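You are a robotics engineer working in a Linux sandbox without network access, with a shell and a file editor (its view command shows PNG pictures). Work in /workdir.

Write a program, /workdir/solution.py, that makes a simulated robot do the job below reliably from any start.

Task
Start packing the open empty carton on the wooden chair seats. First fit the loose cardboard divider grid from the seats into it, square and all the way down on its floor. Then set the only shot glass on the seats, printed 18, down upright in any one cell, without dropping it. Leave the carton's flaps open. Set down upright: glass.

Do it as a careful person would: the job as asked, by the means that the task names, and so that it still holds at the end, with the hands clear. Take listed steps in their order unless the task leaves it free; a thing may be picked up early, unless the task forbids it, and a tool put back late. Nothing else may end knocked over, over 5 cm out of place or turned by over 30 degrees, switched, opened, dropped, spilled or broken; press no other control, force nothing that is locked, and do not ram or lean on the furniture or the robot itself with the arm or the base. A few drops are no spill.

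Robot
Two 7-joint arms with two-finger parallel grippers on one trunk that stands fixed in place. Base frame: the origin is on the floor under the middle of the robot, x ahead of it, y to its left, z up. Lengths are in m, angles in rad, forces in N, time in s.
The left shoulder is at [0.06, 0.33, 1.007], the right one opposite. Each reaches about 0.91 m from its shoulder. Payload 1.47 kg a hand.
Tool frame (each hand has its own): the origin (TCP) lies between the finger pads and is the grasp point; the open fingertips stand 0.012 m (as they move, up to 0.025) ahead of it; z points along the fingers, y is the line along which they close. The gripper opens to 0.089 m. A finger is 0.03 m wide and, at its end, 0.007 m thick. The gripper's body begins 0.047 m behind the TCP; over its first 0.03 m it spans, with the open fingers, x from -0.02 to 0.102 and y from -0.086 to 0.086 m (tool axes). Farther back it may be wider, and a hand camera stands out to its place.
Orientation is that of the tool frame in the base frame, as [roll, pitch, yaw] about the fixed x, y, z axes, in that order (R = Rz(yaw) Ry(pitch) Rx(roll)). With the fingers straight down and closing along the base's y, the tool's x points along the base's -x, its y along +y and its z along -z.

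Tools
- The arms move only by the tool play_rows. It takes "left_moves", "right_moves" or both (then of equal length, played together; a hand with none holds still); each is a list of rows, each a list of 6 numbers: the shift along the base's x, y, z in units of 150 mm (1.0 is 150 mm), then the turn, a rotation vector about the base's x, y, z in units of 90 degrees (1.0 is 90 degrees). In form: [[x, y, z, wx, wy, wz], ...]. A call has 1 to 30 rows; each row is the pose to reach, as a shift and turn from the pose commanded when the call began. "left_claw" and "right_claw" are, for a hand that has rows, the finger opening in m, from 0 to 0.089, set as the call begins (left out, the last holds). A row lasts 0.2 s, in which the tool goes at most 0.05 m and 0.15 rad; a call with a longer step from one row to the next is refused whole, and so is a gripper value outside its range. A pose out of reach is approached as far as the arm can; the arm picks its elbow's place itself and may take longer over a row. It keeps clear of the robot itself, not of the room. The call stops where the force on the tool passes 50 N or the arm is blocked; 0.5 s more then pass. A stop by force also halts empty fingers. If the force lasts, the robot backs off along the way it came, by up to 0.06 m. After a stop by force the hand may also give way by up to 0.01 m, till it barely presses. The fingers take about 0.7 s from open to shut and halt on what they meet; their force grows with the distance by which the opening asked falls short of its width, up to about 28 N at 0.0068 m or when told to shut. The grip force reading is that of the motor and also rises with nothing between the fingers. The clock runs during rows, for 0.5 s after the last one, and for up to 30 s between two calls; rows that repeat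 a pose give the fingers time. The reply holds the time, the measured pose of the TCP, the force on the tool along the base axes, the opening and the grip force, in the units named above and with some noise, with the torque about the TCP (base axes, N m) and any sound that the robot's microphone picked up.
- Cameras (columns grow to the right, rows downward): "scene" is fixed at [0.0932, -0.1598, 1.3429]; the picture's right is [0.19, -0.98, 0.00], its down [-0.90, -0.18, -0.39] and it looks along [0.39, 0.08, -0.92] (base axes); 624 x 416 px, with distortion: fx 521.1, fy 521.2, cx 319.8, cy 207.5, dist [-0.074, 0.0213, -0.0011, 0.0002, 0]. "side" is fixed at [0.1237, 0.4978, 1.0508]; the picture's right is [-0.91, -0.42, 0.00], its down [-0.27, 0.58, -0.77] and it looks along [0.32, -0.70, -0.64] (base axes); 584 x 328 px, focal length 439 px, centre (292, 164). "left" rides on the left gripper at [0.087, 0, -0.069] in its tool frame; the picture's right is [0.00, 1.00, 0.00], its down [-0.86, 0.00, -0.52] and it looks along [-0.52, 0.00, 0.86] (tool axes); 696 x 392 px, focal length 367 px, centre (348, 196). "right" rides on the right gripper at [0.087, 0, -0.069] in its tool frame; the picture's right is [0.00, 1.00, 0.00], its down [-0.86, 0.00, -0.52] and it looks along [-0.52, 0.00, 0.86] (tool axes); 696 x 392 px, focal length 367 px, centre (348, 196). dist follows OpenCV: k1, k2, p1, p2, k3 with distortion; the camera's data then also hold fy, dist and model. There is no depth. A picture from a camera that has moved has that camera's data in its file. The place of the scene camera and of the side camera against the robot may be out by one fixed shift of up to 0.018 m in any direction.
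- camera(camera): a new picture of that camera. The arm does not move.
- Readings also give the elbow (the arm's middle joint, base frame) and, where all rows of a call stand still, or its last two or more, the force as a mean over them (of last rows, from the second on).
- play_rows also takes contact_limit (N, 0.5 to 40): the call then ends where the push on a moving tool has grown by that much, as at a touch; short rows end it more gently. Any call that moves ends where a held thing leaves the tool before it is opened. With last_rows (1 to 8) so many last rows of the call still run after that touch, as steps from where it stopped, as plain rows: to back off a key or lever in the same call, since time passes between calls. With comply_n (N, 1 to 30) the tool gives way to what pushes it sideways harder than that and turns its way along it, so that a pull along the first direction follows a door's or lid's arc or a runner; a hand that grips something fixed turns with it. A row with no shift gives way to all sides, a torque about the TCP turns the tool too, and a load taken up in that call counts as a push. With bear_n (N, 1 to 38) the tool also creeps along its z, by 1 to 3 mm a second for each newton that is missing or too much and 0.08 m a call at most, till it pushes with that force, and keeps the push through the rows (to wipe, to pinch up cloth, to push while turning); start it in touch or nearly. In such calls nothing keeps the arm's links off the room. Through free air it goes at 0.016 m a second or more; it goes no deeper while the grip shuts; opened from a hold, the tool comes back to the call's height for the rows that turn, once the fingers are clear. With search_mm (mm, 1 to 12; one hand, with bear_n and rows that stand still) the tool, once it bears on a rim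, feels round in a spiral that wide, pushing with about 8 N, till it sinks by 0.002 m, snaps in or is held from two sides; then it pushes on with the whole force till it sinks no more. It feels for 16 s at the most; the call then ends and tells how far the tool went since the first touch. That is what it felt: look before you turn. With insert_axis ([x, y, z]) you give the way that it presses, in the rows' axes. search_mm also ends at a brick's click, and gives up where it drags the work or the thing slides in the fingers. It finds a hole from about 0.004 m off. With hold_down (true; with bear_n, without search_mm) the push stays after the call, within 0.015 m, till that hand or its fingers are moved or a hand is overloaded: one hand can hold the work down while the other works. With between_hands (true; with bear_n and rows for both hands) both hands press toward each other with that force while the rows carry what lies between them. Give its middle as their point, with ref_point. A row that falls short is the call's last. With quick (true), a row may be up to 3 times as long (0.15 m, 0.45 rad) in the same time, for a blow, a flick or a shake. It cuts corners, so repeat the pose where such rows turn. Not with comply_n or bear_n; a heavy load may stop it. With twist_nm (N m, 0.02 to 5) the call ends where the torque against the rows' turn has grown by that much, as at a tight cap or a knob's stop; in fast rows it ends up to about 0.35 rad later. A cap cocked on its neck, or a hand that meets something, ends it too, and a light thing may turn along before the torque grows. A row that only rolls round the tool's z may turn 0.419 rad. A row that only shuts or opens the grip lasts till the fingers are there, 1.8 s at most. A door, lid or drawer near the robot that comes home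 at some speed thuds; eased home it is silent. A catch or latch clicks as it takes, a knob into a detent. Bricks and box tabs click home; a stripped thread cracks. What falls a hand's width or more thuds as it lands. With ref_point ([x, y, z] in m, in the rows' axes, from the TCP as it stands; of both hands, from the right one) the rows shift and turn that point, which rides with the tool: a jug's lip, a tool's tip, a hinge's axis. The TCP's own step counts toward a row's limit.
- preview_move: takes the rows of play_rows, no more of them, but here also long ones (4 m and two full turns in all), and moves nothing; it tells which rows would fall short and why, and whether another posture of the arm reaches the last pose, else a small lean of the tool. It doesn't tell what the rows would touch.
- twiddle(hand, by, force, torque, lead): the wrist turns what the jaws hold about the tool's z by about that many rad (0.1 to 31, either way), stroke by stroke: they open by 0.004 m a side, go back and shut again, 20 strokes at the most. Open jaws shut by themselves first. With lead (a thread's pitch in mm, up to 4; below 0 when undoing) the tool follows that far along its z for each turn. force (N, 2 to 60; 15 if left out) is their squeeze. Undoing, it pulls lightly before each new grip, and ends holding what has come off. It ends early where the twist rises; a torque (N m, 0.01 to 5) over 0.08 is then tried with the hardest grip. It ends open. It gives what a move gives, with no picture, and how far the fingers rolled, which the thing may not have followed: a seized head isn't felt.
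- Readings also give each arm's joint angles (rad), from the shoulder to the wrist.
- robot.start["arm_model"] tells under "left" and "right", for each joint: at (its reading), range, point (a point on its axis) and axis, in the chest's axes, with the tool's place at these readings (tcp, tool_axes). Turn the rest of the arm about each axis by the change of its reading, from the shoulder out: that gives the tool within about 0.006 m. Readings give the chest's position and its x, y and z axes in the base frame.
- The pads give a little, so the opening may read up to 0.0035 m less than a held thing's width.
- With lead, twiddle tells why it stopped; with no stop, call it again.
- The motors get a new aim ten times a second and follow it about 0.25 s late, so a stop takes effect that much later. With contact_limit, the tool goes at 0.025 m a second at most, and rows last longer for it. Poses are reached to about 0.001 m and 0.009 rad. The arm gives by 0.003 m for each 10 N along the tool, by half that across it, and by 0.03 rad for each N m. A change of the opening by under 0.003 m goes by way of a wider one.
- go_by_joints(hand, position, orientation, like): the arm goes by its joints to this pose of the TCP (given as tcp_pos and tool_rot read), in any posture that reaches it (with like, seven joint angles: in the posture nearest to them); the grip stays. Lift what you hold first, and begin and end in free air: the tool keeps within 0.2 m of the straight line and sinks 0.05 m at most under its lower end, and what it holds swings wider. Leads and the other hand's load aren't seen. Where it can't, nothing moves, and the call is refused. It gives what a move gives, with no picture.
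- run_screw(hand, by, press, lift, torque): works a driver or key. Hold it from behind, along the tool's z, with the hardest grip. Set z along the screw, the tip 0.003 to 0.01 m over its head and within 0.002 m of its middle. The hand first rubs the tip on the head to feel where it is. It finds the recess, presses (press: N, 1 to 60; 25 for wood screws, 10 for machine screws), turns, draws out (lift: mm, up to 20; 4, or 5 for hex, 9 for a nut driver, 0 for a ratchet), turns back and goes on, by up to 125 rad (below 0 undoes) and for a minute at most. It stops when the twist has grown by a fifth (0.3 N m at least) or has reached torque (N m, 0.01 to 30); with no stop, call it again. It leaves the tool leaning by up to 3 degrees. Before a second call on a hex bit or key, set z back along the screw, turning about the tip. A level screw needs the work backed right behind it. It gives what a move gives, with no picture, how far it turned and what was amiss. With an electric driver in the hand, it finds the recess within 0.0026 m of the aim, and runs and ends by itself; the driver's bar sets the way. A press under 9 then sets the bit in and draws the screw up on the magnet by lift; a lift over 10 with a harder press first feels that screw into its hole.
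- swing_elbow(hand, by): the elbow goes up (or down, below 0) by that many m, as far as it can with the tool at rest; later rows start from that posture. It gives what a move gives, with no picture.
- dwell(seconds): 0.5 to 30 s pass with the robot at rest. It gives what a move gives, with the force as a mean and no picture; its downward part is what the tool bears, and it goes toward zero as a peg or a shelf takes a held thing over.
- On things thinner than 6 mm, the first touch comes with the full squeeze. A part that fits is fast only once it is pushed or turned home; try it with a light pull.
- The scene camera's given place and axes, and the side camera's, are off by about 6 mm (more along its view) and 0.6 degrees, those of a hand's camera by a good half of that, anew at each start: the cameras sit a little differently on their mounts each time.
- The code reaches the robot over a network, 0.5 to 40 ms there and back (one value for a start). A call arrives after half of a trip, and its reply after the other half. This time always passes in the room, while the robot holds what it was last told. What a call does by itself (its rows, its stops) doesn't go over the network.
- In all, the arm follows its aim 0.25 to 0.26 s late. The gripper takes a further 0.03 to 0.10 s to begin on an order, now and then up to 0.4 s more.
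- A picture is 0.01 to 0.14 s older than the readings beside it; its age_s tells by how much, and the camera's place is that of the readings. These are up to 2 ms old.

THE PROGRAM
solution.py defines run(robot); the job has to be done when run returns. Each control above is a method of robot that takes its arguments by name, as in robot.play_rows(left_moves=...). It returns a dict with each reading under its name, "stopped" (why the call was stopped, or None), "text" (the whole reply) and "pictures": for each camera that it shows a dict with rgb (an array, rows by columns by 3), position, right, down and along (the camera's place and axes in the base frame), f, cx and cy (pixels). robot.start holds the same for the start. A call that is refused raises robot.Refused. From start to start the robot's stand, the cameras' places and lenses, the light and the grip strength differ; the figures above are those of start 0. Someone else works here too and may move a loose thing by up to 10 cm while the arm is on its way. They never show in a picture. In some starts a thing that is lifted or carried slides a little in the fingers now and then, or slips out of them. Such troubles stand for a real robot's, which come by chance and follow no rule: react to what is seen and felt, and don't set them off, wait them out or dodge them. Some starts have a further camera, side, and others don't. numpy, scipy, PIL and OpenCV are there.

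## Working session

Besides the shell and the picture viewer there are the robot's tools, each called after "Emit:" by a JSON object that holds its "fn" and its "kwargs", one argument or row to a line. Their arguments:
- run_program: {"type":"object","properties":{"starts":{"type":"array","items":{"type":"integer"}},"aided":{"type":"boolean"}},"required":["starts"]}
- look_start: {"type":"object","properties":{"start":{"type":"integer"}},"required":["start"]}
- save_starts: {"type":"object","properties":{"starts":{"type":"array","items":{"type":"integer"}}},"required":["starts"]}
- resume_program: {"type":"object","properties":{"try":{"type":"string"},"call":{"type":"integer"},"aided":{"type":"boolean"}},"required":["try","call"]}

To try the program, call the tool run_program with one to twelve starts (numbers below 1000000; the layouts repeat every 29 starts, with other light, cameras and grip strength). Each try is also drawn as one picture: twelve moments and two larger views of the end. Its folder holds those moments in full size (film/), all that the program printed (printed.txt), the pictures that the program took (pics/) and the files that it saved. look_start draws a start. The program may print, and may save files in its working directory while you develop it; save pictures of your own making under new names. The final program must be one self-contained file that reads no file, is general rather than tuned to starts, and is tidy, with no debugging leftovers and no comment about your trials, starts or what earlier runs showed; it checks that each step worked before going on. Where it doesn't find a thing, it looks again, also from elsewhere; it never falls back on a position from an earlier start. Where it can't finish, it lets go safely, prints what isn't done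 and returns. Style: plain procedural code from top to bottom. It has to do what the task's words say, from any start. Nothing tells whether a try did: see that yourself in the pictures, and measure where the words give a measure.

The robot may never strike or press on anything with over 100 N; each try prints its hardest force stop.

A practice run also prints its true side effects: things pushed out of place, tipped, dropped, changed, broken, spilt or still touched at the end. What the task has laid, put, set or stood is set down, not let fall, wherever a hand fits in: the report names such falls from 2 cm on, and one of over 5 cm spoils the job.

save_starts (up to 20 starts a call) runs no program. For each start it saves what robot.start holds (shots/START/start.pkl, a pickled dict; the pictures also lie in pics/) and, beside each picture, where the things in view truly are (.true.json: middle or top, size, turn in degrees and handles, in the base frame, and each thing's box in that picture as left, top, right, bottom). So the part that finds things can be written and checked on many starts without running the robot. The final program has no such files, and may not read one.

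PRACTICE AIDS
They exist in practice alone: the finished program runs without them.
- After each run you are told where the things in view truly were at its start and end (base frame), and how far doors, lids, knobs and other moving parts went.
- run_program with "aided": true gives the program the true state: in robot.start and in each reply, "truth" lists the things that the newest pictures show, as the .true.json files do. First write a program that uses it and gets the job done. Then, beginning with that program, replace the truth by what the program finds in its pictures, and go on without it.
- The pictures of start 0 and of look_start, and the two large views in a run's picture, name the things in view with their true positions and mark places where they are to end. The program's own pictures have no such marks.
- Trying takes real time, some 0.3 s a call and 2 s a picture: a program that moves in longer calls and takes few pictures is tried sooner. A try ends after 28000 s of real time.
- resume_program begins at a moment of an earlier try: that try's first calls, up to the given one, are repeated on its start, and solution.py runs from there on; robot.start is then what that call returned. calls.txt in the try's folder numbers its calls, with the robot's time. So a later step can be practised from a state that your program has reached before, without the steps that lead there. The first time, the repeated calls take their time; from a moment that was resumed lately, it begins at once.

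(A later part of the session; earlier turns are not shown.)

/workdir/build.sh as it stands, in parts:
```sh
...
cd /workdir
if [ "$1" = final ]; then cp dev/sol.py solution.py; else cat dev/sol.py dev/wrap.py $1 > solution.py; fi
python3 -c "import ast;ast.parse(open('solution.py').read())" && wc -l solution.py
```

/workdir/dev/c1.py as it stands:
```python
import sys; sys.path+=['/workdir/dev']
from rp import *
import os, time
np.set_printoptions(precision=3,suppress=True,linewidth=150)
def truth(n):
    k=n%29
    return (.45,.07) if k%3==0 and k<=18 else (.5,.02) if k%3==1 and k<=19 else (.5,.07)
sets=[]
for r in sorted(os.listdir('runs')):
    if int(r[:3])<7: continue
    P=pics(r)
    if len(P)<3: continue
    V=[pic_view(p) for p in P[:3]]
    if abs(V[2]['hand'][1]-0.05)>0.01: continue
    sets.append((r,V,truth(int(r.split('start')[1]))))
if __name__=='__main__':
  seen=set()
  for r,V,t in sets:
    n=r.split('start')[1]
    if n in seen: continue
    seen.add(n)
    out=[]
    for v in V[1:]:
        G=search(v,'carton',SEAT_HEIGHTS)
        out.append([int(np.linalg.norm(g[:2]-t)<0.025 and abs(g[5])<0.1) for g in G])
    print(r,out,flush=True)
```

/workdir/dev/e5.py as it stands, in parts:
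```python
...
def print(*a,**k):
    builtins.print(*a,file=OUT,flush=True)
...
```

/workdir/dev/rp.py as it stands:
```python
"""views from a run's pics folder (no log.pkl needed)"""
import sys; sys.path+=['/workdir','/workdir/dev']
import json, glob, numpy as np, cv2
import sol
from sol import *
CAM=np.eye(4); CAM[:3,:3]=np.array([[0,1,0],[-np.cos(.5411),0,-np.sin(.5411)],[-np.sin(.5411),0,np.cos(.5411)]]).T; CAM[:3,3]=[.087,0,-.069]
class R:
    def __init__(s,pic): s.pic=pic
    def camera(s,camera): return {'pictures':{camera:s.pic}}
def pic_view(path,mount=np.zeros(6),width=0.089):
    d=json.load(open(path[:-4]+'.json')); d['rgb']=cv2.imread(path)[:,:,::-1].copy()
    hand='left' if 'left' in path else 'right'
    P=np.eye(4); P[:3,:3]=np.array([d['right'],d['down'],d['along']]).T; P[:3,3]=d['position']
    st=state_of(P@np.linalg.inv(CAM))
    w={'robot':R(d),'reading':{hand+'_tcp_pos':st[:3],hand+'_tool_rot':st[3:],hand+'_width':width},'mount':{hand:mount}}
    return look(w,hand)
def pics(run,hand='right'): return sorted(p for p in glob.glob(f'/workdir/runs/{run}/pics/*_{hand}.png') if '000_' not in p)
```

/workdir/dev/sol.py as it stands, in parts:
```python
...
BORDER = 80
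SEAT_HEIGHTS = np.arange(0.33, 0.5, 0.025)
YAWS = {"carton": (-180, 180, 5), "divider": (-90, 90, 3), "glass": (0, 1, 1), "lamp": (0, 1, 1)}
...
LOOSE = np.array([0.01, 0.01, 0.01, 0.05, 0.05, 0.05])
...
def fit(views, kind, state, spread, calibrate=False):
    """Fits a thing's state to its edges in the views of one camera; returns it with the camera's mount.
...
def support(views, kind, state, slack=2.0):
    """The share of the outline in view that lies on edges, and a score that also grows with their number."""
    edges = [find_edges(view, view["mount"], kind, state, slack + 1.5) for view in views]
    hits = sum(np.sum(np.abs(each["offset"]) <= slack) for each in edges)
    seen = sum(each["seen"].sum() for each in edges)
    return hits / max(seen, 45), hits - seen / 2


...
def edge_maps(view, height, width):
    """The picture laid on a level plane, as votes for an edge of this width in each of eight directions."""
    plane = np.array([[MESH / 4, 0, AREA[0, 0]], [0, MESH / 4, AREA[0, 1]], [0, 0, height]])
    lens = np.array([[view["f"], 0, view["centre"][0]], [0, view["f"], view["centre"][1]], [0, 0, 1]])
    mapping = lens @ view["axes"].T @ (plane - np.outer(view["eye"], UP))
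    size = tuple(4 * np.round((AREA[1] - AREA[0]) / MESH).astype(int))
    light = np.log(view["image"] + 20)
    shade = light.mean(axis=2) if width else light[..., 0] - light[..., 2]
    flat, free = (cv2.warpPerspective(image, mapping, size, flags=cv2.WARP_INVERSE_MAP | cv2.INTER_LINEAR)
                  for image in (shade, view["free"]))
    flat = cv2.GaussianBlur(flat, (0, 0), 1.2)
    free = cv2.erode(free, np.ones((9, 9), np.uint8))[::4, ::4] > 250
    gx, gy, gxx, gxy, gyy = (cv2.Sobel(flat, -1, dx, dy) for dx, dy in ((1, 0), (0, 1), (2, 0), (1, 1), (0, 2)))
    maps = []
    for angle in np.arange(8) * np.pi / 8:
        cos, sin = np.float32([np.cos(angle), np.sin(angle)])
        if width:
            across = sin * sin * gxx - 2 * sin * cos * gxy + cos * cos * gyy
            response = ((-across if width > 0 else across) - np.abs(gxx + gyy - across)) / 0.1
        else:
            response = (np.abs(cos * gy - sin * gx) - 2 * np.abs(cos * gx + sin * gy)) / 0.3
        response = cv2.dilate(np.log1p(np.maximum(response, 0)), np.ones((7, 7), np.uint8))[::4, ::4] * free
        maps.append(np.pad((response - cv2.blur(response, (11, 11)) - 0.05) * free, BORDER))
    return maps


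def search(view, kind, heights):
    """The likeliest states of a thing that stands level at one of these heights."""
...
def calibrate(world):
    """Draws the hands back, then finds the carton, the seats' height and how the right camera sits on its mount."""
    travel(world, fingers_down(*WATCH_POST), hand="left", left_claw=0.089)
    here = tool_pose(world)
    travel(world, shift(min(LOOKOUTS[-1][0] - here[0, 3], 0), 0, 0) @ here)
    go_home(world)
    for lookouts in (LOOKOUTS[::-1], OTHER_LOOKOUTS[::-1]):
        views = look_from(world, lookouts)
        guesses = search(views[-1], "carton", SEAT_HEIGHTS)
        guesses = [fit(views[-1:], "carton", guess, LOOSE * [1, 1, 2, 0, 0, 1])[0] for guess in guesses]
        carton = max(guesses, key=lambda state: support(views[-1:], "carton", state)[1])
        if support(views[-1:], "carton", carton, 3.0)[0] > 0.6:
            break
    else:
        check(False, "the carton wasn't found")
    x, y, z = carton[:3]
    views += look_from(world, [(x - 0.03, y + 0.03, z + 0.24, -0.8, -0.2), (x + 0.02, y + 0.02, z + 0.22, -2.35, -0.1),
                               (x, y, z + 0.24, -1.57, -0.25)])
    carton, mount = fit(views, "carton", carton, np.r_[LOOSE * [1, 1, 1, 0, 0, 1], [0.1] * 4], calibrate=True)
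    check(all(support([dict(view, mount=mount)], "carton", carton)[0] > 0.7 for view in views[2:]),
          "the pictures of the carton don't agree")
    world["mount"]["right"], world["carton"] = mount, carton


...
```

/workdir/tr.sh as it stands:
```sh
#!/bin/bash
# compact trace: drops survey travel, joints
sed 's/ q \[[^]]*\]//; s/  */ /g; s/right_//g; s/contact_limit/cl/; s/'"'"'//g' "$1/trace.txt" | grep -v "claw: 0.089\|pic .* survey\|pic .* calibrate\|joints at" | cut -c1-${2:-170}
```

```bash
cd /workdir; python3 - <<'E'
s=open('dev/sol.py').read()
s=s.replace("SEAT_HEIGHTS = np.arange(0.33, 0.5, 0.025)","SEAT_HEIGHTS = np.arange(0.33, 0.48, 0.01)")
s=s.replace("response = (np.abs(cos * gy - sin * gx) - 2 * np.abs(cos * gx + sin * gy)) / 0.3","response = np.minimum((np.abs(cos * gy - sin * gx) - 2 * np.abs(cos * gx + sin * gy)) / 0.3, 1)")
s=s.replace('''        guesses = [fit(views[-1:], "carton", guess, LOOSE * [1, 1, 2, 0, 0, 1])[0] for guess in guesses]
        carton = max(guesses, key=lambda state: support(views[-1:], "carton", state)[1])
        if support(views[-1:], "carton", carton, 3.0)[0] > 0.6:
''','''        guesses = [fit(views, "carton", guess, LOOSE * [1, 1, 1, 0, 0, 1])[0] for guess in guesses]
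        carton = max(guesses, key=lambda state: support(views, "carton", state, 4.0)[1])
        if support(views, "carton", carton, 4.0)[0] > 0.8:
''')
open('dev/sol.py','w').write(s)
E
cat > dev/c3.py <<'E'
import sys; sys.path+=['/workdir/dev']
from c1 import *
for r,V,t in sets[::-1][int(sys.argv[1])::2]:
    t0=time.process_time()
    G=search(V[-1],'carton',SEAT_HEIGHTS)
    F=[fit(V,'carton',g,LOOSE*[1,1,1,0,0,1])[0] for g in G]
    print(r,[(np.round((f[:3]-[*t,.382])*1e3).tolist(),round(float(support(V,'carton',f,4.0)[0]),2)) for f in F],round(time.process_time()-t0),flush=True)
E
(OMP_NUM_THREADS=1 python3 dev/c3.py 0 > v/c2a.txt & OMP_NUM_THREADS=1 python3 dev/c3.py 1 > v/c2b.txt; wait); cat v/c2a.txt v/c2b.txt | sed 's/\.0,/,/g; s/\.0\]/]/g'; ./tr.sh runs/013_start30 200 | sed -n '/FAULT/,$p' | head -70
```

```text
014_start103 [([-2, 2, -6], 0.99), ([3, -32, -18], 0.67), ([-3, -34, -4], 0.76), ([18, -15, -53], 0.49)] 20
014_start101 [([-5, 6, 6], 0.96), ([-7, -31, 8], 0.71), ([-4, 15, 7], 0.72), ([-5, -9, 7], 0.65)] 19
013_start33 [([1, -0, -8], 0.98), ([3, -35, -10], 0.75), ([3, -35, -9], 0.77), ([17, -20, -46], 0.51)] 19
013_start30 [([-3, -2, 7], 1.0), ([3, -32, -9], 0.61), ([-4, -37, 9], 0.72), ([-3, -2, 7], 1.0)] 18
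013_start23 [([1, 2, -6], 0.94), ([0, -11, -4], 0.69), ([-5, -31, -1], 0.68), ([-59, -105, -4], 0.62)] 20
012_start21 [([-3, -3, -2], 1.0), ([-4, -41, -1], 0.62), ([-2, 4, -3], 0.72), ([-72, -71, 44], 0.59)] 20
012_start19 [([1, -2, 0], 1.0), ([4, -33, -13], 0.62), ([-1, -38, 3], 0.78), ([-18, -7, 44], 0.75)] 19
012_start17 [([-1, -3, 1], 1.0), ([-3, -36, 7], 0.8), ([-16, -20, 36], 0.66), ([16, -56, -44], 0.67)] 20
011_start7 [([-0, 1, -4], 1.0), ([3, -31, -15], 0.6), ([-0, -34, -1], 0.82), ([22, -14, -57], 0.49)] 19
011_start14 [([2, -3, -2], 0.95), ([-2, -40, 1], 0.72), ([-71, -70, 45], 0.65), ([-70, -11, 50], 0.63)] 19
009_start3 [([-2, -2, -0], 1.0), ([-47, -18, 37], 0.56), ([-42, 16, 37], 0.55), ([-4, -34, 10], 0.78)] 19
014_start102 [([2, -2, 1], 1.0), ([-42, -16, 40], 0.6), ([-40, 21, 36], 0.56), ([-0, -33, 11], 0.77)] 20
013_start35 [([-1, 1, -3], 1.0), ([-3, -32, 7], 0.85), ([-44, -13, 38], 0.68), ([-10, -15, 34], 0.64)] 19
013_start32 [([5, 2, -4], 0.99), ([5, -31, -5], 0.72), ([-42, -13, 38], 0.64), ([4, -16, -2], 0.7)] 19
013_start29 [([1, -4, -1], 0.99), ([-1, -36, 8], 0.82), ([-43, -19, 37], 0.61), ([-49, -72, 45], 0.68)] 19
012_start22 [([5, -3, -9], 0.96), ([5, -37, -7], 0.82), ([-69, -11, 46], 0.6), ([-9, -21, 25], 0.61)] 19
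012_start20 [([-2, -0, -3], 1.0), ([-3, -38, -2], 0.7), ([-58, 0, -4], 0.64), ([-26, -20, 58], 0.62)] 19
012_start18 [([-1, -0, 1], 1.0), ([-49, -68, 47], 0.6), ([-4, 2, 11], 0.67), ([-44, -15, 38], 0.59)] 19
011_start8 [([1, -4, 0], 0.95), ([-1, -44, -3], 0.72), ([-13, -22, 33], 0.62), ([18, -57, -46], 0.66)] 19
011_start6 [([-2, 1, 0], 1.0), ([-45, -15, 39], 0.62), ([-4, -32, 10], 0.77), ([-43, 18, 39], 0.51)] 19
010_start3 [([-2, -2, -0], 0.99), ([-46, -17, 38], 0.6), ([-53, -70, 47], 0.57), ([-14, -12, 48], 0.59)] 19
FAULT dropat
t=80.9 {claw: 0.0} at [500.8, -127.8, 573.1] F [-0.2, 0.4, -0.6] M [0.0, 0.0, 0.01] w 0.0 
 TRUTH divider ([0.5, -0.127, 0.493], 179.0, 10)
!! the divider has slipped out of the fingers
t=82.6 {claw: 0.025} at [500.8, -127.8, 573.1] F [0.3, 1.0, 0.8] M [-0.01, 0.02, 0.03] w 0.0248 
>> clear_hand cpu 0.0 
 fit carton NO [500.2, 20.0, 381.7, 0.0, 0.0, -1.1] [0.86, 234.5]
 fit carton ok [500.0, 20.0, 381.7, 0.0, 0.0, -2.1] [0.84, 223.0]
 fit lamp ok [630.1, -466.6, 381.7, 0.0, 0.0, 0.0] [0.96, 72.5]
 fit divider NO [501.7, -184.1, 385.7, 50.0, -57.3, -14.0] [0.33, -47.5]
 fit divider NO [462.5, 283.1, 370.5, -64.1, 21.8, -63.9] [0.69, 49.0]
 fit divider NO [503.4, -178.7, 472.2, -49.1, -26.1, 0.8] [0.6, 25.5]
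 fit divider NO [557.8, -195.6, 372.7, -117.7, -43.0, 8.1] [0.37, -31.5]
 fit divider NO [468.0, 250.8, 374.9, 46.1, 13.1, -30.5] [0.71, 29.0]
 fit divider NO [466.5, 314.9, 435.5, 24.5, -35.5, 1544.9] [0.66, 11.5]
!! the divider wasnt found
>> clear_hand cpu 0.0 
 fit carton NO [500.4, 20.1, 381.7, 0.0, 0.0, 0.3] [0.84, 222.5]
 fit carton ok [499.9, 20.0, 381.7, 0.0, 0.0, -0.8] [0.84, 220.5]
 fit lamp ok [630.7, -466.5, 381.7, 0.0, 0.0, 0.0] [0.95, 72.5]
 fit divider NO [500.3, -183.2, 389.8, 53.9, -66.7, -15.4] [0.31, -51.0]
 fit divider NO [459.7, 281.3, 374.9, -42.2, 32.9, -55.5] [0.65, 38.5]
 fit divider NO [458.2, 281.2, 377.0, -25.5, 40.8, -48.5] [0.65, 39.0]
 fit divider NO [554.6, -188.7, 381.4, -29.2, -19.9, 2.3] [0.3, -45.5]
 fit divider NO [470.4, 248.7, 372.3, -15.1, 5.2, -69.5] [0.73, 31.5]
 fit divider NO [470.6, -154.4, 470.4, -33.4, -119.9, -1596.7] [0.58, 16.5]
!! the divider wasnt found
>> clear_hand cpu 0.0 
 fit carton NO [500.0, 20.0, 381.7, 0.0, 0.0, -1.1] [0.86, 236.0]
 fit carton ok [500.0, 19.9, 381.7, 0.0, 0.0, -1.3] [0.86, 234.5]
 fit lamp ok [630.3, -466.6, 381.7, 0.0, 0.0, 0.0] [0.94, 71.0]
 fit divider NO [500.0, -183.3, 391.7, 49.9, -75.4, -19.6] [0.37, -35.5]
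 fit divider NO [461.7, 281.6, 371.6, -72.8, 19.0, -64.9] [0.72, 57.0]
 fit divider NO [383.2, 254.1, 427.2, 18.9, 92.8, -11.3] [0.64, 26.0]
 fit divider NO [555.5, -189.0, 381.0, -14.9, -21.3, 6.4] [0.28, -51.5]
 fit divider NO [470.7, 252.4, 372.8, 56.9, -1.6, -33.4] [0.7, 27.0]
 fit divider ok [498.0, -131.1, 465.9, -174.5, 13.4, -17.4] [0.94, 80.0]
 fit glass ok [419.9, -420.2, 381.7, 0.0, 0.0, 0.0] [1.0, 60.0]
t=294.3 {} at [340.3, -219.9, 699.3] F [0.9, 0.6, -0.1] M [-0.01, -0.02, -0.02] w 0.0887 
>> survey cpu 53.1 {carton: [500.0, 19.9, 381.7, 0.0, 0.0, -1.3], lamp: [630.3, -466.6, 381.7, 0.0, 0.0, 2024.6], divider: [498.0, -131.1, 465.9, -174.5, 13.4, -17.4], glass: [419.9, -420.2, 381.7, 0.
>> plan cpu 1.1 [[499.0, -120.4, 576.9, -3128.0, 174.5, 1555.7], [499.0, -120.4, 526.9, -3128.0, 174.5, 1555.7]]
t=299.3 {claw: 0.025} at [497.2, -120.4, 574.6] F [-0.1, 0.8, -0.3] M [0.0, 0.04, 0.01] w 0.0244 
t=300.2 {} at [499.8, -120.4, 568.3] F [-0.3, -0.2, -0.1] M [0.02, 0.01, 0.02] w 0.0244 
t=301.1 {} at [499.4, -120.6, 568.6] F [0.2, 0.6, 0.3] M [-0.03, -0.01, 0.01] w 0.0244 
 pic 39 right pick_up
 fit divider ok [499.8, -132.0, 465.5, -169.5, -2.5, -15.4] [0.95, 36.5]
t=304.2 {cl: 2.5} at [500.0, -120.2, 527.2] F [0.0, 0.5, -0.1] M [-0.02, 0.04, 0.0] w 0.0244 
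 pic 40 right pick_up
 fit divider ok [500.4, -78.1, 456.0, -176.8, -4.0, -12.8] [0.76, 17.0]
!! the divider is no longer where it was
t=306.2 {} at [500.4, -121.0, 568.5] F [-0.3, -0.9, -0.3] M [-0.02, 0.02, 0.01] w 0.0244 
t=307.1 {} at [498.9, -119.9, 567.5] F [-0.3, 0.6, 0.7] M [0.01, -0.02, 0.01] w 0.0244 
t=308.1 {} at [498.8, -120.9, 576.4] F [-0.6, 0.4, 0.6] M [0.04, 0.01, 0.04] w 0.0244 
>> clear_hand cpu 0.0 
 fit carton NO [500.4, 20.0, 381.7, 0.0, 0.0, 0.4] [0.85, 231.0]
 fit carton ok [500.0, 19.9, 381.7, 0.0, 0.0, -1.1] [0.85, 224.5]
 fit lamp ok [630.5, -466.8, 381.7, 0.0, 0.0, 2024.6] [0.96, 73.5]
 fit divider ok [500.3, -132.4, 464.6, -174.0, -1.3, -15.0] [1.0, 72.0]
 fit glass ok [420.0, -420.0, 381.7, 0.0, 0.0, 0.0] [1.0, 48.5]
t=330.7 {} at [340.2, -220.7, 700.3] F [-0.6, 0.8, -0.4] M [-0.03, -0.02, 0.01] w 0.0889 
>> survey cpu 13.8 {carton: [500.0, 19.9, 381.7, 0.0, 0.0, -1.1], lamp: [630.5, -466.8, 381.7, 0.0, 0.0, 0.0], divider: [500.3, -132.4, 464.6, -174.0, -1.3, -15.0], glass: [420.0, -420.0, 381.7, 0.0, 
>> plan cpu 1.2 [[500.4, -121.7, 575.7, 3140.3, 174.0, 1555.6], [500.4, -121.7, 525.7, 3140.3, 174.0, 1555.6]]
t=335.4 {claw: 0.025} at [500.5, -121.1, 575.5] F [0.1, 0.0, 0.5] M [-0.01, 0.01, 0.03] w 0.0246 
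t=336.4 {} at [501.0, -120.9, 566.0] F [-0.4, -0.1, 0.4] M [0.0, 0.02, 0.03] w 0.0246 
t=337.3 {} at [499.9, -122.2, 567.2] F [0.4, -0.7, 0.8] M [-0.04, -0.02, 0.01] w 0.0246 
 pic 46 right pick_up
 fit divider ok [500.0, -132.0, 465.5, -170.1, -2.5, -15.1] [0.92, 34.0]
t=340.6 {cl: 2.5} at [499.8, -121.9, 526.7] F [0.7, -0.8, -0.1] M [-0.01, 0.01, 0.0] w 0.0246 
 pic 47 right pick_up
 fit divider NO [499.8, -132.1, 465.4, -174.5, -4.9, -13.8] [0.64, 14.0]
```

View /workdir/runs/013_start30/film.png

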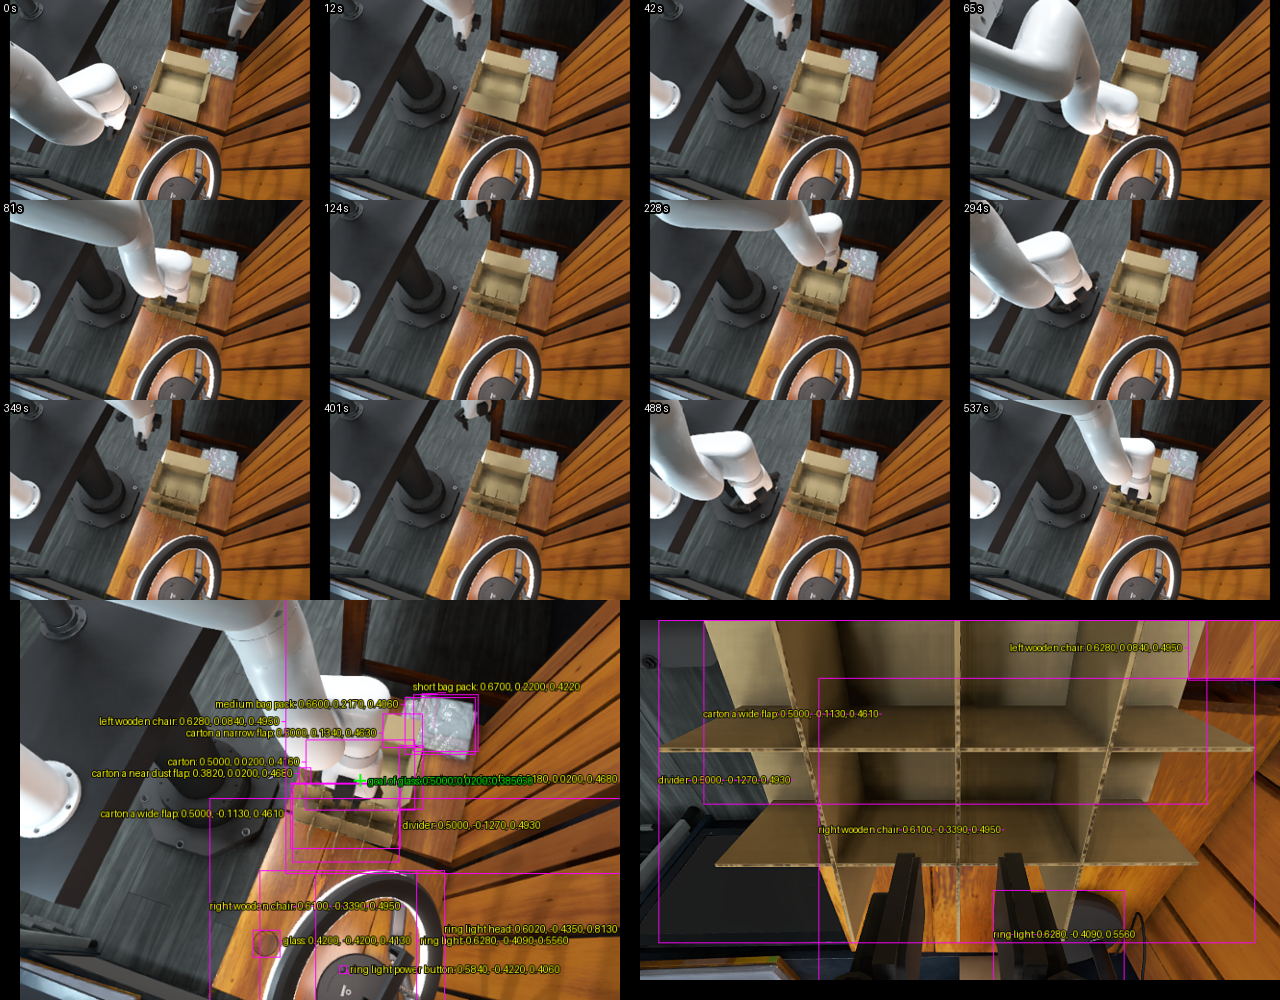

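```bash
cd /workdir; ./tr.sh runs/013_start33 200 | sed -n '/FAULT/,$p' | head -90
```

```text
FAULT dropat
t=117.5 {claw: 0.0} at [494.3, -5.5, 574.4] F [-0.4, -0.2, 0.1] M [-0.01, 0.02, 0.02] w 0.0 
 TRUTH divider ([0.502, 0.002, 0.468], 177.0, 22)
!! the divider has slipped out of the fingers
t=119.5 {claw: 0.025} at [494.3, -5.5, 574.4] F [-0.1, -0.4, 0.2] M [0.01, -0.02, 0.02] w 0.0247 
>> clear_hand cpu 0.0 
 fit carton ok [500.6, 20.1, 381.8, 0.0, 0.0, -0.2] [0.97, 287.5]
 fit lamp ok [631.1, -467.0, 381.8, 0.0, 0.0, 0.0] [0.91, 68.0]
 fit divider NO [492.8, -334.0, 379.0, -10.9, 32.9, -46.1] [0.46, -14.0]
 fit divider NO [377.7, -393.8, 379.7, 33.5, 19.3, -22.4] [0.61, 33.5]
 fit divider ok [498.1, -7.6, 442.4, -350.7, 133.1, -42.8] [0.99, 219.5]
 fit glass ok [420.7, -420.6, 381.8, 0.0, 0.0, 0.0] [1.0, 60.0]
t=158.2 {} at [340.9, -219.3, 700.1] F [0.1, 0.2, -0.5] M [0.03, -0.01, 0.01] w 0.0887 
>> survey cpu 31.0 {carton: [500.6, 20.1, 381.8, 0.0, 0.0, -0.2], lamp: [631.1, -467.0, 381.8, 0.0, 0.0, 0.0], divider: [498.1, -7.6, 442.4, -350.7, 133.1, -42.8], glass: [420.7, -420.6, 381.8, 0.0, 0
>> plan cpu 12.3 [[506.7, 13.3, 569.9, -3000.0, 347.5, 1576.5], [506.7, 13.3, 500.1, -3000.0, 347.5, 1576.5]]
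t=173.9 {claw: 0.025} at [506.6, 12.8, 567.5] F [0.2, 0.5, 0.1] M [-0.03, 0.0, 0.01] w 0.0253 
t=175.0 {} at [506.0, 13.9, 542.5] F [0.3, 0.1, 0.5] M [0.01, -0.02, -0.03] w 0.0253 
t=175.9 {} at [506.7, 13.3, 541.4] F [-0.3, 0.7, 0.5] M [0.01, 0.01, 0.02] w 0.0253 
 pic 25 right pick_up
 fit divider ok [498.7, -6.9, 442.6, -350.4, 128.9, -42.2] [1.0, 38.5]
t=178.9 {cl: 2.5} at [507.9, 13.7, 500.3] F [-0.5, -0.3, 0.0] M [0.0, -0.03, 0.0] w 0.0253 
 pic 26 right pick_up
 fit divider ok [498.2, 45.1, 423.8, -352.1, 129.1, -41.7] [0.93, 34.5]
!! the divider is no longer where it was
t=180.8 {} at [507.7, 14.0, 541.8] F [0.4, 0.3, 0.1] M [0.0, 0.02, 0.02] w 0.0253 
t=181.8 {} at [506.7, 13.1, 540.4] F [0.1, 0.1, 0.4] M [-0.01, 0.0, 0.02] w 0.0253 
t=182.8 {} at [507.2, 13.7, 570.8] F [0.5, 0.5, -0.2] M [0.02, 0.03, 0.0] w 0.0253 
>> clear_hand cpu 0.0 
 fit carton ok [500.5, 19.8, 381.8, 0.0, 0.0, -0.0] [0.97, 284.0]
 fit lamp ok [630.9, -467.1, 381.8, 0.0, 0.0, 0.0] [0.92, 69.5]
 fit divider ok [497.9, -7.9, 442.5, -352.2, 132.8, -43.1] [1.0, 220.0]
 fit glass ok [420.6, -420.8, 381.8, 0.0, 0.0, 0.0] [1.0, 60.0]
t=194.1 {} at [340.7, -219.4, 699.2] F [-0.1, -0.4, -0.4] M [-0.04, 0.02, -0.02] w 0.0885 
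>> survey cpu 2.0 {carton: [500.5, 19.8, 381.8, 0.0, 0.0, -0.0], lamp: [630.9, -467.1, 381.8, 0.0, 0.0, 0.0], divider: [497.9, -7.9, 442.5, -352.2, 132.8, -43.1], glass: [420.6, -420.8, 381.8, 0.0, 0.
>> plan cpu 13.1 [[506.5, 13.1, 569.9, -3000.3, 349.0, 1576.4], [506.5, 13.1, 500.2, -3000.3, 349.0, 1576.4]]
t=210.8 {claw: 0.025} at [506.5, 14.0, 569.4] F [-0.4, 0.4, 0.1] M [0.0, 0.02, -0.01] w 0.0247 
t=211.7 {} at [506.5, 12.5, 541.8] F [-0.3, 0.4, 0.4] M [0.0, 0.0, -0.01] w 0.0247 
t=212.6 {} at [506.8, 13.0, 541.0] F [0.0, 0.8, -0.4] M [0.01, 0.02, 0.03] w 0.0247 
 pic 32 right pick_up
 fit divider ok [498.8, -6.8, 442.3, -350.2, 129.0, -41.5] [1.0, 38.5]
t=215.7 {cl: 2.5} at [507.0, 13.7, 499.9] F [0.2, 0.0, -0.7] M [-0.01, -0.03, -0.02] w 0.0247 
 pic 33 right pick_up
 fit divider ok [498.5, -7.0, 442.6, -352.7, 129.2, -41.5] [0.94, 31.0]
t=217.3 {claw: 0.0} at [507.3, 13.8, 500.2] F [0.0, 0.2, 0.2] M [-0.02, 0.0, 0.0] w 0.002 
 TRUTH divider ([0.503, 0.003, 0.469], 177.0, 21)
 TRUTH carton ([0.501, 0.02, 0.417], 180.0, 0)
t=218.4 {cl: 5} at [506.9, 14.9, 508.4] F [-0.2, -0.6, -1.4] M [-0.01, 0.0, 0.0] w 0.002 
 TRUTH divider ([0.503, 0.003, 0.477], 178.0, 22)
 TRUTH carton ([0.501, 0.022, 0.425], -179.0, 3)
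t=220.6 {cl: 3} at [506.2, 12.9, 541.7] F [0.8, 0.3, 0.0] M [0.0, -0.02, 0.01] w 0.002 
 TRUTH divider ([0.502, 0.001, 0.511], 177.0, 22)
 TRUTH carton ([0.5, 0.024, 0.458], -180.0, 10)
t=221.7 {} at [507.4, 13.0, 569.6] F [-0.4, 0.2, -0.1] M [-0.01, 0.02, 0.02] w 0.002 
 TRUTH divider ([0.503, 0.001, 0.538], 178.0, 22)
 TRUTH carton ([0.5, 0.026, 0.486], -180.0, 14)
>> pick_up cpu 13.5 
 pic 34 right see_hold
 fit divider ok [499.5, -7.5, 512.6, -358.1, 131.7, -40.7] [0.96, 51.0]
>> see_hold cpu 0.2 (hold, [-0.3, 0.7, -61.1, -6.2, -3.2, 1572.9], world, [499.5, -7.5, 512.6, -358.1, 131.7, -40.7])
t=223.8 {} at [498.1, -8.0, 573.2] F [0.3, 0.8, -2.7] M [-0.04, -0.03, -0.01] w 0.002 
 TRUTH divider ([0.498, -0.008, 0.54], 178.0, 1)
 TRUTH carton ([0.503, 0.034, 0.499], 178.0, 36)
t=224.9 {} at [498.8, 19.3, 573.1] F [-1.1, -0.4, -0.9] M [-0.01, 0.01, 0.02] w 0.002 
 TRUTH divider ([0.499, 0.019, 0.54], 180.0, 0)
 TRUTH carton ([0.503, 0.061, 0.498], 180.0, 34)
 pic 35 left watch_carton
 fit carton NO [496.7, 17.8, 381.8, 0.0, 0.0, 14.5] [0.52, 4.5]
 fit carton ok [458.3, 64.8, 381.8, 0.0, 0.0, -3177.6] [0.59, 21.0]
>> watch_carton cpu 2.3 (379.4, [458.3, 64.8, 381.8, 0.0, 0.0, -3177.6])
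t=228.5 {} at [459.1, 65.4, 572.4] F [-0.1, 0.3, -1.0] M [-0.01, 0.01, 0.03] w 0.002 
 TRUTH divider ([0.459, 0.066, 0.539], 178.0, 0)
 TRUTH carton ([0.465, 0.105, 0.497], 178.0, 31)
 pic 36 left watch_carton
 fit carton NO [459.0, 68.6, 381.8, 0.0, 0.0, -3178.2] [0.49, -3.0]
 fit carton ok [458.6, 42.4, 381.8, 0.0, 0.0, -55.1] [0.57, 15.5]
>> watch_carton cpu 2.8 (334.6, [458.6, 42.4, 381.8, 0.0, 0.0, -55.1])
t=232.4 {} at [458.2, 42.2, 573.2] F [-0.5, 0.2, 0.1] M [-0.01, 0.02, 0.01] w 0.002 
 TRUTH divider ([0.458, 0.042, 0.54], 177.0, 0)
 TRUTH carton ([0.471, 0.105, 0.434], 176.0, 8)
 TRUTH carton ([0.471, 0.104, 0.434], 176.0, 8)
 pic 37 left watch_carton
 fit carton NO [462.1, 38.5, 381.8, 0.0, 0.0, -84.8] [0.57, 14.5]
 fit carton ok [462.1, 38.5, 381.8, 0.0, 0.0, -84.8] [0.57, 14.5]
>> watch_carton cpu 2.8 (8.2, [462.1, 38.5, 381.8, 0.0, 0.0, -84.8])
t=236.7 {} at [465.9, 41.4, 541.4] F [0.1, 0.3, -1.2] M [0.0, 0.01, 0.0] w 0.002 
 TRUTH divider ([0.462, 0.037, 0.508], 175.0, 9)
 TRUTH carton ([0.473, 0.099, 0.435], 177.0, 13)
 pic 38 right see_hold
 fit divider ok [460.1, 34.4, 481.1, -131.1, 93.3, -85.1] [0.96, 51.0]
>> see_hold cpu 0.2 (hold, [-0.3, 0.6, -60.9, -3.7, -2.8, 1572.4], world, [460.1, 34.4, 481.1, -131.1, 93.3, -85.1])
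```

View /workdir/runs/013_start33/film.png

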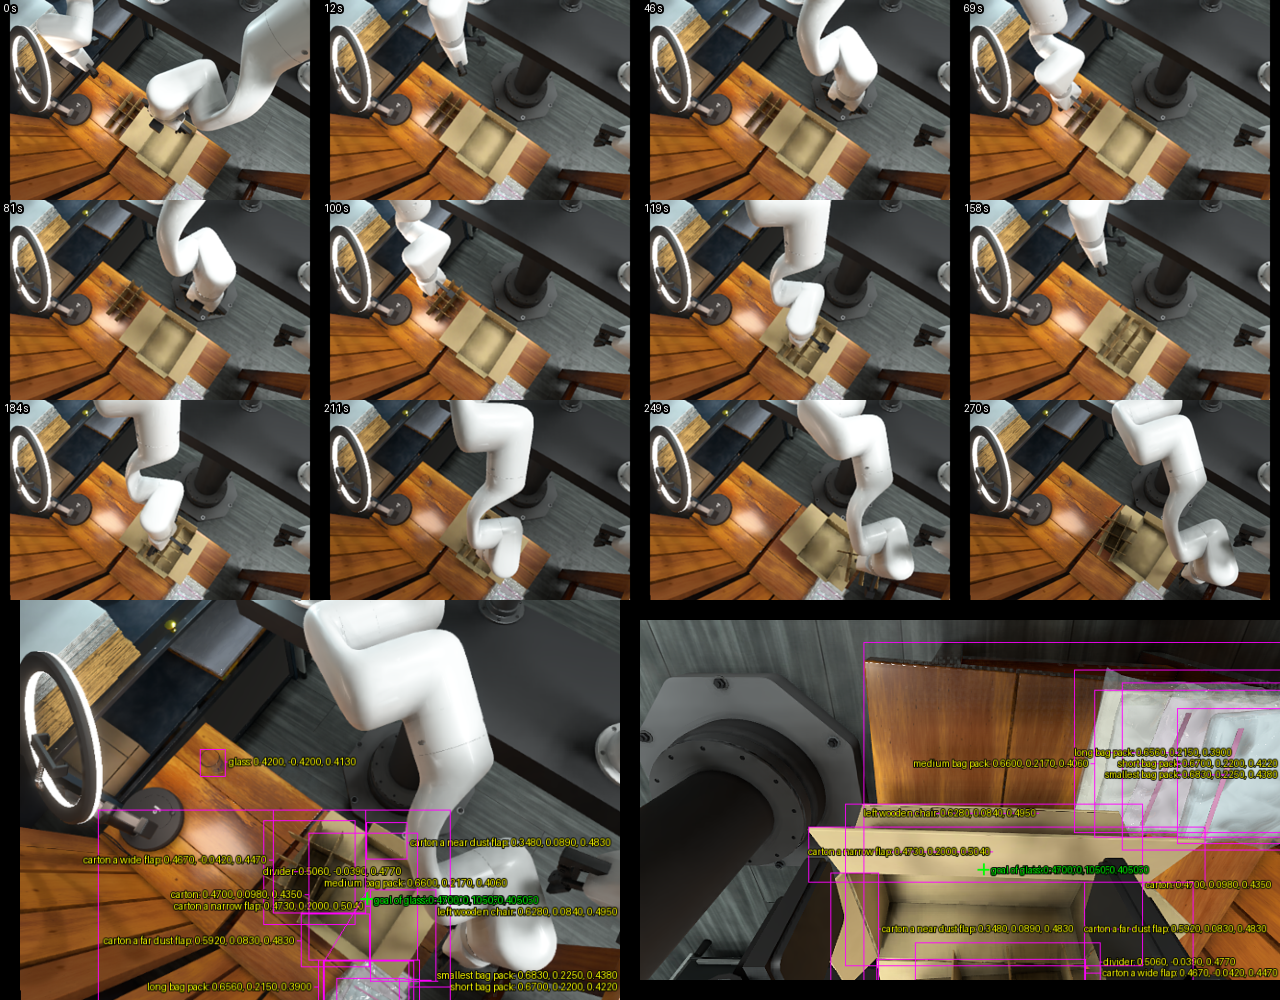

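```bash
cd /workdir; for r in runs/01[0-3]*; do echo -n "$r: "; grep -A1 "left watch_carton" $r/trace.txt | grep fit | sed 's/.*\] \[\([0-9.]*\),.*/\1/' | tr '\n' ' '; echo; done; grep -n "" runs/013_start33/calls.txt | sed -n '68,76p'; grep -n "8[0-2]\.[0-9] s" runs/013_start30/calls.txt; grep -n "11[7-9]\.[0-9] s" runs/013_start33/calls.txt; ./tr.sh runs/013_start33 200 | sed -n '/t=236.7/,$p' | head -60
```

```text
runs/010_start3: 
runs/011_start14: 
runs/011_start6: 
runs/011_start7: 
runs/011_start8: 
runs/012_start17: 0.8 0.87 
runs/012_start18: 0.8 0.86 
runs/012_start19: 0.77 0.77 
runs/012_start20: 0.81 0.76 
runs/012_start21: 0.78 
runs/012_start22: 0.8 0.79 0.82 
runs/013_start23: 0.78 0.84 
runs/013_start29: 0.76 0.81 
runs/013_start30: 
runs/013_start32: 0.82 0.82 
runs/013_start33: 0.52 0.49 0.57 0.41 
runs/013_start35: 0.79 0.88 
68:68 127.3 s camera
69:69 158.2 s play_rows
70:70 158.9 s go_by_joints
71:71 158.9 s camera
72:72 173.9 s play_rows
73:73 175.0 s play_rows
74:74 175.9 s play_rows
75:75 175.9 s camera
76:76 178.9 s play_rows
41:41 80.9 s play_rows
42:42 82.6 s play_rows
59:59 117.5 s play_rows
60:60 119.5 s play_rows
t=236.7 {} at [465.9, 41.4, 541.4] F [0.1, 0.3, -1.2] M [0.0, 0.01, 0.0] w 0.002 
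 TRUTH divider ([0.462, 0.037, 0.508], 175.0, 9)
 TRUTH carton ([0.473, 0.099, 0.435], 177.0, 13)
 pic 38 right see_hold
 fit divider ok [460.1, 34.4, 481.1, -131.1, 93.3, -85.1] [0.96, 51.0]
>> see_hold cpu 0.2 (hold, [-0.3, 0.6, -60.9, -3.7, -2.8, 1572.4], world, [460.1, 34.4, 481.1, -131.1, 93.3, -85.1])
t=238.9 {cl: 2.5} at [465.0, 42.9, 522.4] F [0.7, -0.2, 0.9] M [0.02, 0.01, 0.01] w 0.002 stopped in row 7 (right hand): the force on the tool changed by as much as was asked; the commanded pose now l
 TRUTH divider ([0.461, 0.039, 0.49], 175.0, 10)
 TRUTH carton ([0.472, 0.1, 0.435], 177.0, 12)
>> lower_divider cpu 0.2 False
t=240.8 {} at [465.6, 42.2, 573.0] F [-0.4, 0.9, 0.1] M [0.01, -0.03, -0.03] w 0.002 
 TRUTH divider ([0.462, 0.038, 0.54], 175.0, 9)
 TRUTH carton ([0.472, 0.099, 0.435], 177.0, 13)
t=242.0 {} at [457.5, 42.3, 573.7] F [0.1, 0.0, -1.0] M [0.01, 0.0, -0.01] w 0.002 
 TRUTH divider ([0.457, 0.042, 0.54], 176.0, 0)
 pic 39 right see_hold
 fit divider ok [457.4, 42.8, 512.5, 2.0, 6.9, -63.4] [0.99, 55.0]
>> see_hold cpu 0.2 (hold, [-0.0, 0.2, -61.2, -5.0, 0.3, 1572.2], world, [457.4, 42.8, 512.5, 2.0, 6.9, -63.4])
t=243.1 {} at [461.6, 38.3, 572.6] F [-1.2, 0.1, 0.9] M [-0.05, -0.01, 0.0] w 0.002 
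 TRUTH divider ([0.461, 0.038, 0.539], 175.0, 0)
 pic 40 left watch_carton
 fit carton NO [463.5, 40.7, 381.8, 0.0, 0.0, -93.8] [0.41, -20.0]
 fit carton ok [441.1, 328.0, 381.8, 0.0, 0.0, 1570.5] [0.69, 36.0]
>> watch_carton cpu 2.6 (455.9, [441.1, 328.0, 381.8, 0.0, 0.0, 1570.5])
t=248.5 {} at [446.3, 251.2, 573.4] F [-0.2, 0.9, 0.4] M [0.02, 0.02, 0.01] w 0.002 
 TRUTH divider ([0.446, 0.251, 0.54], 112.0, 0)
 TRUTH carton ([0.467, 0.108, 0.433], 176.0, 9)
!! the way to the carton is blocked
t=249.4 {} at [446.1, 251.5, 573.9] F [0.0, 0.2, -0.1] M [0.02, -0.01, 0.0] w 0.002 
 TRUTH divider ([0.446, 0.252, 0.54], 112.0, 0)
 TRUTH carton ([0.468, 0.107, 0.433], 176.0, 8)
t=252.3 {} at [462.8, 40.0, 572.7] F [0.4, -0.6, -0.4] M [-0.01, 0.0, 0.02] w 0.002 
 TRUTH divider ([0.463, 0.04, 0.539], 175.0, 1)
t=255.1 {cl: 2.5} at [505.3, 13.2, 569.0] F [0.4, -0.3, -0.8] M [0.03, 0.0, 0.01] w 0.002 
 TRUTH divider ([0.501, 0.002, 0.538], 178.0, 22)
 TRUTH carton ([0.472, 0.099, 0.435], 177.0, 13)
t=256.2 {cl: 2.5} at [506.9, 13.5, 563.1] F [0.4, -0.4, 2.0] M [0.04, -0.14, 0.05] w 0.002 stopped in row 2 (right hand): the force on the tool changed by as much as was asked; the commanded pose now 
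 TRUTH divider ([0.503, 0.002, 0.532], 178.0, 21)
 TRUTH carton ([0.471, 0.099, 0.435], 177.0, 13)
t=257.4 {cl: 2.5} at [506.2, 12.5, 561.2] F [-0.8, -0.3, 1.5] M [0.04, -0.16, -0.01] w 0.002 stopped in row 3 (right hand): the force on the tool changed by as much as was asked; the commanded pose no
 TRUTH divider ([0.502, 0.002, 0.53], 178.0, 20)
 TRUTH carton ([0.469, 0.1, 0.437], 178.0, 14)
t=259.1 {claw: 0.019000000000000003} at [505.4, 12.5, 560.1] F [0.3, 1.2, -0.1] M [0.0, 0.03, 0.01] w 0.0186 
 TRUTH divider ([0.506, -0.014, 0.495], 178.0, 13)
 TRUTH carton ([0.47, 0.101, 0.435], 177.0, 14)
t=261.2 {} at [505.6, 13.3, 594.7] F [-0.4, 0.7, -0.2] M [0.03, -0.01, -0.02] w 0.0186 
t=262.1 {} at [505.6, 13.3, 594.5] F [-0.5, -1.0, 0.5] M [0.03, -0.02, 0.03] w 0.0186 
t=263.4 {} at [506.7, 11.4, 541.2] F [-0.3, 0.0, -0.1] M [0.02, 0.01, -0.02] w 0.0186 
 TRUTH divider ([0.505, -0.04, 0.477], -171.0, 4)
 TRUTH carton ([0.47, 0.098, 0.436], 179.0, 14)
t=264.5 {} at [506.0, 13.6, 570.0] F [-0.6, -0.4, -0.4] M [0.01, 0.01, 0.0] w 0.0186 
 TRUTH divider ([0.506, -0.039, 0.477], -171.0, 4)
 TRUTH carton ([0.47, 0.098, 0.435], 179.0, 14)
>> clear_hand cpu 0.0 
!! the hand didnt get through: out of reach
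>> clear_hand cpu 0.0 
!! the hand didnt get through: out of reach
>> clear_hand cpu 0.0 
!! the hand didnt get through: out of reach
>> clear_hand cpu 0.0 
```

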